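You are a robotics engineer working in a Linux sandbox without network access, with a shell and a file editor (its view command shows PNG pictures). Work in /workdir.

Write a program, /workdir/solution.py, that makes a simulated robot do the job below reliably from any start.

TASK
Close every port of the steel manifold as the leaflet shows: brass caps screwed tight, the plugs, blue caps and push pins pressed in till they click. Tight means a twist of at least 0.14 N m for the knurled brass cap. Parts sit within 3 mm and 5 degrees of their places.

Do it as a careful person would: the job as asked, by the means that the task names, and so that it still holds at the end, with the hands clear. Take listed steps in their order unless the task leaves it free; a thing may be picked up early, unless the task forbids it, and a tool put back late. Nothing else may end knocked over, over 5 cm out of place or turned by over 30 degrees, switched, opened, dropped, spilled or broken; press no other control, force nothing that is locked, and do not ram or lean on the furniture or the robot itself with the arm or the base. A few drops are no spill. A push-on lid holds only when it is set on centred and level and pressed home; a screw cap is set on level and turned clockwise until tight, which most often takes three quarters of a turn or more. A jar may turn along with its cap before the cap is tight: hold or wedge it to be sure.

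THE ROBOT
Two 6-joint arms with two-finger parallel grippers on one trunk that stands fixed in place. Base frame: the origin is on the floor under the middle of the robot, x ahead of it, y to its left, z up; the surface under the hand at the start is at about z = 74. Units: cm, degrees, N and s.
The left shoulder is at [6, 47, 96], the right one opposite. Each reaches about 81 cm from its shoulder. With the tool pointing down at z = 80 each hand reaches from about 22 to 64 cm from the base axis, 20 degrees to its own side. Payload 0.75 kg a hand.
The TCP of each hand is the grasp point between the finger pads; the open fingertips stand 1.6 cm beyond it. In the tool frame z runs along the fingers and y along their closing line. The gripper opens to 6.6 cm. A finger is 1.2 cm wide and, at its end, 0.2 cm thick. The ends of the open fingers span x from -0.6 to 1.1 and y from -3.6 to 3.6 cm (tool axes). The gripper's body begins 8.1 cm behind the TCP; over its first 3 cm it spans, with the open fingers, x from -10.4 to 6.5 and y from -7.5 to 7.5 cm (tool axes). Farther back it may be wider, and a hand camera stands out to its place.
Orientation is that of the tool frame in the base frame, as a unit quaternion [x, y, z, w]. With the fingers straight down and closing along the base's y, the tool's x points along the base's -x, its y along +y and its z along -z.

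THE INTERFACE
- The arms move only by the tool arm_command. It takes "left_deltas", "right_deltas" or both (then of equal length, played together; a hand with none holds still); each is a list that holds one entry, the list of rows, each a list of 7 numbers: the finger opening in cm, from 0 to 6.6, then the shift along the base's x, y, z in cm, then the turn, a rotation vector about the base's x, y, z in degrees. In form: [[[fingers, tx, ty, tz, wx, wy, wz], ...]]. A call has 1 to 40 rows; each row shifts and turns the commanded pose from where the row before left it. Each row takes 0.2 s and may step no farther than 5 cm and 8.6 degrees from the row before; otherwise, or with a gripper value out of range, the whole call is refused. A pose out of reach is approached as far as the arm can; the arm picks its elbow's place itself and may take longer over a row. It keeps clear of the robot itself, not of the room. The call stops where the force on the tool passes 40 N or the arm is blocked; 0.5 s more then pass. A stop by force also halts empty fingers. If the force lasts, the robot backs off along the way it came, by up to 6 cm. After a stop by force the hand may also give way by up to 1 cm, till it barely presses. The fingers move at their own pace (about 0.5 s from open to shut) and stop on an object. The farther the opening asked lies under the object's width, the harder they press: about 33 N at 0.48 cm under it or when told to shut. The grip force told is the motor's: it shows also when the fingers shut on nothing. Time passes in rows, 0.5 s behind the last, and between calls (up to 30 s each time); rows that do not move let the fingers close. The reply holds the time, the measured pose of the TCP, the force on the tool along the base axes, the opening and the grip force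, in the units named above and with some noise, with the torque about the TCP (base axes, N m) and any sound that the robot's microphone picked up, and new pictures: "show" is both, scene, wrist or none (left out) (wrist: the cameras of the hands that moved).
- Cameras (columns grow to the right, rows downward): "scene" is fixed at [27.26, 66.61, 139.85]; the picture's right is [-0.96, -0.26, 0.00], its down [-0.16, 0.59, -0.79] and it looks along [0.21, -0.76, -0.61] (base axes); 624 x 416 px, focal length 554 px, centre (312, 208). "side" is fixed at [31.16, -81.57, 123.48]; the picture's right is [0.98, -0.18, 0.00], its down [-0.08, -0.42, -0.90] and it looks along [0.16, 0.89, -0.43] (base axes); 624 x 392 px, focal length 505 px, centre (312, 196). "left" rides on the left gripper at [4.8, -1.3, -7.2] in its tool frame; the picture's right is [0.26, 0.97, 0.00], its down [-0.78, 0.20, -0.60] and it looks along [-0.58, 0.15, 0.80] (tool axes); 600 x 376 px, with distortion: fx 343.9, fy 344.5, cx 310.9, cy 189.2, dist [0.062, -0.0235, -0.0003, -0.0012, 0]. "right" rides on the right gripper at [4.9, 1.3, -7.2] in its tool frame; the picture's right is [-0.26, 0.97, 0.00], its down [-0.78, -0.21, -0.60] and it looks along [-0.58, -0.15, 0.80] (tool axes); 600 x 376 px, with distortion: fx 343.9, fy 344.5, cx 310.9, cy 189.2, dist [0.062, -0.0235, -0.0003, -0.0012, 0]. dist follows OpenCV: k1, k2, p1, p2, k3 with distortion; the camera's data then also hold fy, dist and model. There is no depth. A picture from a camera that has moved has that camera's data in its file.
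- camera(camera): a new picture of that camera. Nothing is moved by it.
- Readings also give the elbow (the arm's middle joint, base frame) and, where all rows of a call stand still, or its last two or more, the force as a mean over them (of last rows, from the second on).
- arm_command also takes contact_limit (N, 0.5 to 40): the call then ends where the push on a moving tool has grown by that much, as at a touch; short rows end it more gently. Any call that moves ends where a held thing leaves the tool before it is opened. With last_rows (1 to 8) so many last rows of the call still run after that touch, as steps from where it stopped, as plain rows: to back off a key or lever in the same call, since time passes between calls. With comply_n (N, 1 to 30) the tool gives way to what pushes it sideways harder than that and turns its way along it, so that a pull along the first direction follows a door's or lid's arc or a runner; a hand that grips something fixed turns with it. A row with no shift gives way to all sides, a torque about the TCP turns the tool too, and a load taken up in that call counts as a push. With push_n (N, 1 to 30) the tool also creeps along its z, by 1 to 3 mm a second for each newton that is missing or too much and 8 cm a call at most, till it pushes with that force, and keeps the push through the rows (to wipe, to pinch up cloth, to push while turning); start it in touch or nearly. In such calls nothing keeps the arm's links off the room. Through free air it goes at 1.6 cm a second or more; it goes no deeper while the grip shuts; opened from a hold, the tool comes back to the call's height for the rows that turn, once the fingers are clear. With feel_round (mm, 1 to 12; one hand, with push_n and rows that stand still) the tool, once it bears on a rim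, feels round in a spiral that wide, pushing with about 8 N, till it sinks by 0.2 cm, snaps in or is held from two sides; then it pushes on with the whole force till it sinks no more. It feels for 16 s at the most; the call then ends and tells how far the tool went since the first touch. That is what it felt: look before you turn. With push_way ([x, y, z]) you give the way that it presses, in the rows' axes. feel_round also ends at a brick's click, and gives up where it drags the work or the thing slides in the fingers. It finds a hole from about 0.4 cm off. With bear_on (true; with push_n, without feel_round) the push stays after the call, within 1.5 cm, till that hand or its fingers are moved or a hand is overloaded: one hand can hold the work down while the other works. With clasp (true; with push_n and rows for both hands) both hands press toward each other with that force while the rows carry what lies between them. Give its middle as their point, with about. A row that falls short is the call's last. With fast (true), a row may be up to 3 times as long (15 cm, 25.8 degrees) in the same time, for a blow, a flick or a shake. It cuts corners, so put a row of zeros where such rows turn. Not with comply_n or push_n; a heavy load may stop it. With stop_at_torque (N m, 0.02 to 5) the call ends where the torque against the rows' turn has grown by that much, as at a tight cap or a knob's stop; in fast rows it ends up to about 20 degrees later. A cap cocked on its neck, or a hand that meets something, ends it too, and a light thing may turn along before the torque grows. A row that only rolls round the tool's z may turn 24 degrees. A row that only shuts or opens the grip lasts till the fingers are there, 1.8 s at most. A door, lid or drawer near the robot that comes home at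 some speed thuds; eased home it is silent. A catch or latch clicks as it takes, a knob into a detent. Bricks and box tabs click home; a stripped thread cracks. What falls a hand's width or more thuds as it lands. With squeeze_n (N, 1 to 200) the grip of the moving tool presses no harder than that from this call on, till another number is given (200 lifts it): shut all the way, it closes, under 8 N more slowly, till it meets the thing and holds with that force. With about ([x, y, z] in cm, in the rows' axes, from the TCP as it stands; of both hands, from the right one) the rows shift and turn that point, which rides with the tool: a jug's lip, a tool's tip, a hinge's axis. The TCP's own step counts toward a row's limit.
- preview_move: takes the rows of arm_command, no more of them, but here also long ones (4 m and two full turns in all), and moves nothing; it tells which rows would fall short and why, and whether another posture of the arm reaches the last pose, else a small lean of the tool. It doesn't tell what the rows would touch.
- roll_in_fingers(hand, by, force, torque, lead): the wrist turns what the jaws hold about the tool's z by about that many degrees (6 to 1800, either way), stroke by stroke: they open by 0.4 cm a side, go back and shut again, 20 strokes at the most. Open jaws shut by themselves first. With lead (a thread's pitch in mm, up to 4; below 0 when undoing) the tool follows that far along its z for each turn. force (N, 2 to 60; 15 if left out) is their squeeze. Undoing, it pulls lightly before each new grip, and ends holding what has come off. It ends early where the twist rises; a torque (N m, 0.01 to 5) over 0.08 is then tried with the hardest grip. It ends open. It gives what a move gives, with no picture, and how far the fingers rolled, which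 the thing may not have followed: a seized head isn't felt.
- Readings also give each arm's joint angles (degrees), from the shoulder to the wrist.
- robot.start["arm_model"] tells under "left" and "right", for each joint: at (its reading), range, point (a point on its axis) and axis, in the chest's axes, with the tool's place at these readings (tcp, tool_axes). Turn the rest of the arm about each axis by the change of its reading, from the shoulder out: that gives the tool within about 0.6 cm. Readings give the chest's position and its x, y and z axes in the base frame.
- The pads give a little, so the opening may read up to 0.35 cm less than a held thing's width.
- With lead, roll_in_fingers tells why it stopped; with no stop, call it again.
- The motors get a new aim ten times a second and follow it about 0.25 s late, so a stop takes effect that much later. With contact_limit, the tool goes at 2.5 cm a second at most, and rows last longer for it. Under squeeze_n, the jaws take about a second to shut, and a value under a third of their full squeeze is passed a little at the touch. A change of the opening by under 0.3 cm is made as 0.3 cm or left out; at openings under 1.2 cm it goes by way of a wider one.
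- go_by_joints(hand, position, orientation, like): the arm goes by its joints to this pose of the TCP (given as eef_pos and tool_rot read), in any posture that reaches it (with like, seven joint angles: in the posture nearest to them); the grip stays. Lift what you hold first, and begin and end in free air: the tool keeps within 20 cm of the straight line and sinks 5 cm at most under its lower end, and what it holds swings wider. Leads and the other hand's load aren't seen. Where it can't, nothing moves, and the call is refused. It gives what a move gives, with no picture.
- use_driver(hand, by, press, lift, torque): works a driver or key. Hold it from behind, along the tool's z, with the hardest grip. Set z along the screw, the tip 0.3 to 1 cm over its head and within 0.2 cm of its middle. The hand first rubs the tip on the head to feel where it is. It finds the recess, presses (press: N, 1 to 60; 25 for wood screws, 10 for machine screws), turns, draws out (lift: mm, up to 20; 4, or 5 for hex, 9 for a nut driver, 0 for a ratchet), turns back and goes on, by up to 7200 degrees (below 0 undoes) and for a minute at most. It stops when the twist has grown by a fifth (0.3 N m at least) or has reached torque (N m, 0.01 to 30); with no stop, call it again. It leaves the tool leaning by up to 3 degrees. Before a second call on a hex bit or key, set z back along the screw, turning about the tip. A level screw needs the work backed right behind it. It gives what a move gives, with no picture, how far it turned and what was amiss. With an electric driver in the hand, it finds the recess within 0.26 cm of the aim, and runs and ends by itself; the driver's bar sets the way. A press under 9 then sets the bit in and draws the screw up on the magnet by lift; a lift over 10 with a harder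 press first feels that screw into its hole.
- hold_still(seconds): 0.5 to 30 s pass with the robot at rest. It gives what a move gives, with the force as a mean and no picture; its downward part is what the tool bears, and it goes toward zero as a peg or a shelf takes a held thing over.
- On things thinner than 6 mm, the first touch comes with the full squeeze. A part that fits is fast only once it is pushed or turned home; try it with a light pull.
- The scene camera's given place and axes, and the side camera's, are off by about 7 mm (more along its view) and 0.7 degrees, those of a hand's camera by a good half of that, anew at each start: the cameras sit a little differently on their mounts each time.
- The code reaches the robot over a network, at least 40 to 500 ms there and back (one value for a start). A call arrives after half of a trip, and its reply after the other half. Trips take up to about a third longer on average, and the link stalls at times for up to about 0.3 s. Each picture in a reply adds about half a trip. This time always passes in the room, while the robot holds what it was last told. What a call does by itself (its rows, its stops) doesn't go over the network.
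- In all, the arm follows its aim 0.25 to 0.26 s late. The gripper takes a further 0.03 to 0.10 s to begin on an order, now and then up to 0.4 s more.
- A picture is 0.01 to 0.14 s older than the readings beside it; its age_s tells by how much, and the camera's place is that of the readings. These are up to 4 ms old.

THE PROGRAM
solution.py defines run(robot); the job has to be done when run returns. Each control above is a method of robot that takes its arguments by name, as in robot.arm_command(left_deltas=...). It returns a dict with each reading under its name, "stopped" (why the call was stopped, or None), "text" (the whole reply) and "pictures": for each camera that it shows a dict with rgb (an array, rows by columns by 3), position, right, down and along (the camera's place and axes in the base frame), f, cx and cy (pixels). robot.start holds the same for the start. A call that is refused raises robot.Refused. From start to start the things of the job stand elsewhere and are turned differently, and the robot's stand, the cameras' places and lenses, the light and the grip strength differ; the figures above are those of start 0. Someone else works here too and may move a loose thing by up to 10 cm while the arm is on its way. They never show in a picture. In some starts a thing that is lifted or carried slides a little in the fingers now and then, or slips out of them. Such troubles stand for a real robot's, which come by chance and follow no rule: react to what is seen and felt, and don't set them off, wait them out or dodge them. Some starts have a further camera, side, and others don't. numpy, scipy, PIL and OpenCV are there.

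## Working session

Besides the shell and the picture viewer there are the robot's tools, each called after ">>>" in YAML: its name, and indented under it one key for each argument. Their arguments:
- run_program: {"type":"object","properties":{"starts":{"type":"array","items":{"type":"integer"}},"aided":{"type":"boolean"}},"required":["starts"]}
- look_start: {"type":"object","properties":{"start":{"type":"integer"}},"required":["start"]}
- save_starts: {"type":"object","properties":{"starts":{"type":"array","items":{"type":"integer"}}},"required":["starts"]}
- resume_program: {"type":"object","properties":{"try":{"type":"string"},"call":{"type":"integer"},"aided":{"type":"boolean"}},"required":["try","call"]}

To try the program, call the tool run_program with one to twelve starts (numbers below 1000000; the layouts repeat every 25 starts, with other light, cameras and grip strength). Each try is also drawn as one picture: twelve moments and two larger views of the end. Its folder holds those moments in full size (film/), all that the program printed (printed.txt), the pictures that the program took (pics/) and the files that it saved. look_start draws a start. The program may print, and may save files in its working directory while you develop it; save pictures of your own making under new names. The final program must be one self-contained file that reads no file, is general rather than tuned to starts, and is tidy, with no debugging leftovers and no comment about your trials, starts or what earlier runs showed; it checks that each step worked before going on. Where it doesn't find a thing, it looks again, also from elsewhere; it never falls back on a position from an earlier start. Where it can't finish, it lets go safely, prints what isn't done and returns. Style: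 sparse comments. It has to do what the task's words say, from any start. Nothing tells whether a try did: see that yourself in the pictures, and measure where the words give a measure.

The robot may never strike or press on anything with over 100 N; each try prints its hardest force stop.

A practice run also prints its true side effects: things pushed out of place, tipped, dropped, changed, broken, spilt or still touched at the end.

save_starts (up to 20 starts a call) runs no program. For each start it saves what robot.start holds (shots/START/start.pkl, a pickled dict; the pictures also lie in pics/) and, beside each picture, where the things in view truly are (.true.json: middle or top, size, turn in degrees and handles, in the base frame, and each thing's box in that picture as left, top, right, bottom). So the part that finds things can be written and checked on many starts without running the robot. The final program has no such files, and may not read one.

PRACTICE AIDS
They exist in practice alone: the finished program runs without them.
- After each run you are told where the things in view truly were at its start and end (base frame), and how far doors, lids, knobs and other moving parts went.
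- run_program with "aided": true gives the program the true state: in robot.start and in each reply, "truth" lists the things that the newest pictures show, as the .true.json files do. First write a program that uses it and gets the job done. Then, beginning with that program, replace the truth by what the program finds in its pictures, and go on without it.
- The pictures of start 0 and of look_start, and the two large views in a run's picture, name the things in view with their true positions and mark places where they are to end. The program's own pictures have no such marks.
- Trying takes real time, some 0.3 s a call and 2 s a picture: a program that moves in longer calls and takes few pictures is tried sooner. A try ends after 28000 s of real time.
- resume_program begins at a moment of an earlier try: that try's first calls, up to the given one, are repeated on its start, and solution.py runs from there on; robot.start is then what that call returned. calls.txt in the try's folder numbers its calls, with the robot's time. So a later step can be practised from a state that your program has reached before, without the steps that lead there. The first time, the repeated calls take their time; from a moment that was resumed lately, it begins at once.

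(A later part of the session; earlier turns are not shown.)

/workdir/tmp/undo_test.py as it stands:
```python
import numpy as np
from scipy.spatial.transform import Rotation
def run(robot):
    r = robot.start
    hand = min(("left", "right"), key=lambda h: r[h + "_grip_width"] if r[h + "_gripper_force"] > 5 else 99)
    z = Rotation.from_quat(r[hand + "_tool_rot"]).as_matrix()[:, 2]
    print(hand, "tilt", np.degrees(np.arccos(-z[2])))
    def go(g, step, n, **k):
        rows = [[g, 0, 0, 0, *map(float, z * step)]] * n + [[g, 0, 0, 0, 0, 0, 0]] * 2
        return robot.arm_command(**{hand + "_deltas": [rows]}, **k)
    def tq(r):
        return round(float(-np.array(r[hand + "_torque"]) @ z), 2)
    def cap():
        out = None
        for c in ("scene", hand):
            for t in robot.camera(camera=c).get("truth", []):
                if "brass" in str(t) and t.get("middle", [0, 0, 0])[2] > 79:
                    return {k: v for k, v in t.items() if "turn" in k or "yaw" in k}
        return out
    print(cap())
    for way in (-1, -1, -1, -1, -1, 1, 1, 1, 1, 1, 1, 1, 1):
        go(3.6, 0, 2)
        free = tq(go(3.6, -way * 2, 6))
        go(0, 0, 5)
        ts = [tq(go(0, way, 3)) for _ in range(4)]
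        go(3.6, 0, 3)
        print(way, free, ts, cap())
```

>>> resume_program:
  try: "065_start1079"
  call: 250
  aided: true

```text
start 1079: the program ran to its end; ended at 723 s after 132 calls; force stops 0; side effects: none; picture: runs/067_start1079/film.png
truly, at the start (base frame, cm): valve face cover middle [56.1, 19.8, 74.7], turned -101.0 degrees; large port plug middle [66.8, -17.9, 75.3], turned -107.0 degrees; large port plug middle [65.8, -26.9, 75.3], turned -118.0 degrees; small port plug middle [44.8, -9.9, 75.3], turned -91.0 degrees; small port plug middle [46.1, -22.4, 75.3], turned -77.0 degrees; small port plug middle [52.2, -18.1, 75.3], turned -107.0 degrees; thread cap middle [39.7, -18.4, 74.8], turned -104.0 degrees; thread cap middle [38.3, -23.3, 74.8], turned -99.0 degrees; knurled brass cap middle [37.9, 12.0, 74.9], turned -90.0 degrees; knurled brass cap middle [50.1, 27.6, 74.9], turned -72.0 degrees; push pin middle [65.1, 23.7, 76.2], turned -114.0 degrees; push pin middle [63.3, 19.7, 76.2], turned -114.0 degrees; push pin holder middle [64.2, 21.7, 75.3], turned -114.0 degrees; steel manifold middle [55.7, 1.0, 77.3], turned -90.0 degrees; leaflet middle [79.9, 9.3, 87.3], turned -91.0 degrees
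truly, at the end (base frame, cm): valve face cover middle [56.1, 19.8, 74.7], turned -101.0 degrees; large port plug middle [66.8, -17.9, 75.3], turned -107.0 degrees; large port plug middle [65.8, -26.9, 75.3], turned -118.0 degrees; small port plug middle [44.8, -9.9, 75.3], turned -91.0 degrees; small port plug middle [46.1, -22.4, 75.3], turned -77.0 degrees; small port plug middle [52.2, -18.1, 75.3], turned -107.0 degrees; thread cap middle [39.7, -18.4, 74.8], turned -104.0 degrees; thread cap middle [38.3, -23.3, 74.8], turned -99.0 degrees; knurled brass cap middle [52.5, 10.6, 80.2], turned -36.0 degrees; knurled brass cap middle [50.1, 27.6, 74.9], turned -72.0 degrees; push pin middle [65.1, 23.7, 76.2], turned -114.0 degrees; push pin middle [63.3, 19.7, 76.2], turned -114.0 degrees; steel manifold middle [55.7, 1.0, 77.3], turned -90.0 degrees; push pin holder middle [64.2, 21.7, 75.3], turned -114.0 degrees; leaflet middle [79.9, 9.3, 87.3], turned -91.0 degrees
left tilt 8.2566577499034
None
-1 0.12 [-0.3, -0.31, -0.33, -0.32] None
-1 0.09 [-0.31, -0.33, -0.33, -0.24] None
-1 0.1 [-0.24, -0.33, -0.34, -0.31] None
-1 0.11 [-0.26, -0.31, -0.32, -0.32] None
-1 0.13 [-0.25, -0.26, -0.31, -0.32] None
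1 -0.12 [0.28, 0.31, 0.31, 0.31] None
1 -0.1 [0.27, 0.26, 0.21, 0.32] None
1 -0.1 [0.29, 0.31, 0.28, 0.28] None
1 -0.17 [0.3, 0.3, 0.23, 0.27] None
1 -0.12 [0.25, 0.33, 0.26, 0.3] None
1 -0.14 [0.26, 0.31, 0.24, 0.27] None
1 -0.13 [0.28, 0.34, 0.29, 0.28] None
1 -0.15 [0.31, 0.33, 0.3, 0.3] None
```

```bash
cd /workdir && cp tmp/final4.py solution.py && cmp solution.py runs/065_start1083/solution.py && echo restored
```

```text
restored
```

```bash
cd /workdir && sed -i 's/t.get("middle", \[0, 0, 0\])/t.get("centre", [0, 0, 0])/' tmp/undo_test.py && cp tmp/undo_test.py solution.py
```

```text
(no output)
```

>>> resume_program:
  try: "065_start1079"
  call: 250
  aided: true

```text
start 1079: the program ran to its end; ended at 722 s after 118 calls; force stops 0; side effects: none; picture: runs/068_start1079/film.png
truly, at the start (base frame, cm): valve face cover middle [56.1, 19.8, 74.7], turned -101.0 degrees; large port plug middle [66.8, -17.9, 75.3], turned -107.0 degrees; large port plug middle [65.8, -26.9, 75.3], turned -118.0 degrees; small port plug middle [44.8, -9.9, 75.3], turned -91.0 degrees; small port plug middle [46.1, -22.4, 75.3], turned -77.0 degrees; small port plug middle [52.2, -18.1, 75.3], turned -107.0 degrees; thread cap middle [39.7, -18.4, 74.8], turned -104.0 degrees; thread cap middle [38.3, -23.3, 74.8], turned -99.0 degrees; knurled brass cap middle [37.9, 12.0, 74.9], turned -90.0 degrees; knurled brass cap middle [50.1, 27.6, 74.9], turned -72.0 degrees; push pin middle [65.1, 23.7, 76.2], turned -114.0 degrees; push pin middle [63.3, 19.7, 76.2], turned -114.0 degrees; push pin holder middle [64.2, 21.7, 75.3], turned -114.0 degrees; steel manifold middle [55.7, 1.0, 77.3], turned -90.0 degrees; leaflet middle [79.9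, 9.3, 87.3], turned -91.0 degrees
truly, at the end (base frame, cm): valve face cover middle [56.1, 19.8, 74.7], turned -101.0 degrees; large port plug middle [66.8, -17.9, 75.3], turned -107.0 degrees; large port plug middle [65.8, -26.9, 75.3], turned -118.0 degrees; small port plug middle [44.8, -9.9, 75.3], turned -91.0 degrees; small port plug middle [46.1, -22.4, 75.3], turned -77.0 degrees; small port plug middle [52.2, -18.1, 75.3], turned -107.0 degrees; thread cap middle [39.7, -18.4, 74.8], turned -104.0 degrees; thread cap middle [38.3, -23.3, 74.8], turned -99.0 degrees; knurled brass cap middle [52.5, 10.6, 80.2], turned -36.0 degrees; knurled brass cap middle [50.1, 27.6, 74.9], turned -72.0 degrees; push pin middle [65.1, 23.7, 76.2], turned -114.0 degrees; push pin middle [63.3, 19.7, 76.2], turned -114.0 degrees; steel manifold middle [55.7, 1.0, 77.3], turned -90.0 degrees; push pin holder middle [64.2, 21.7, 75.3], turned -114.0 degrees; leaflet middle [79.9, 9.3, 87.3], turned -91.0 degrees
left tilt 8.2566577499034
{'yaw': -36.0}
-1 0.12 [-0.22, -0.31, -0.32, -0.26] {'yaw': -36.0}
-1 0.1 [-0.3, -0.29, -0.33, -0.33] {'yaw': -36.0}
-1 0.12 [-0.27, -0.29, -0.31, -0.31] {'yaw': -36.0}
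-1 0.13 [-0.27, -0.22, -0.3, -0.31] {'yaw': -36.0}
-1 0.11 [-0.29, -0.23, -0.33, -0.33] {'yaw': -36.0}
1 -0.04 [0.34, 0.3, 0.3, 0.25] {'yaw': -36.0}
1 -0.11 [0.29, 0.34, 0.34, 0.31] {'yaw': -36.0}
1 -0.11 [0.29, 0.36, 0.3, 0.24] {'yaw': -36.0}
1 -0.1 [0.29, 0.36, 0.3, 0.26] {'yaw': -36.0}
1 -0.11 [0.29, 0.35, 0.32, 0.28] {'yaw': -36.0}
1 -0.1 [0.32, 0.33, 0.22, 0.22] {'yaw': -36.0}
1 -0.08 [0.28, 0.28, 0.3, 0.26] {'yaw': -36.0}
1 -0.08 [0.27, 0.3, 0.35, 0.3] {'yaw': -36.0}
```

```bash
cd /workdir && cp tmp/final4.py solution.py && cmp solution.py runs/065_start1083/solution.py && echo "restored, same as the last whole try"
```

```text
restored, same as the last whole try
```

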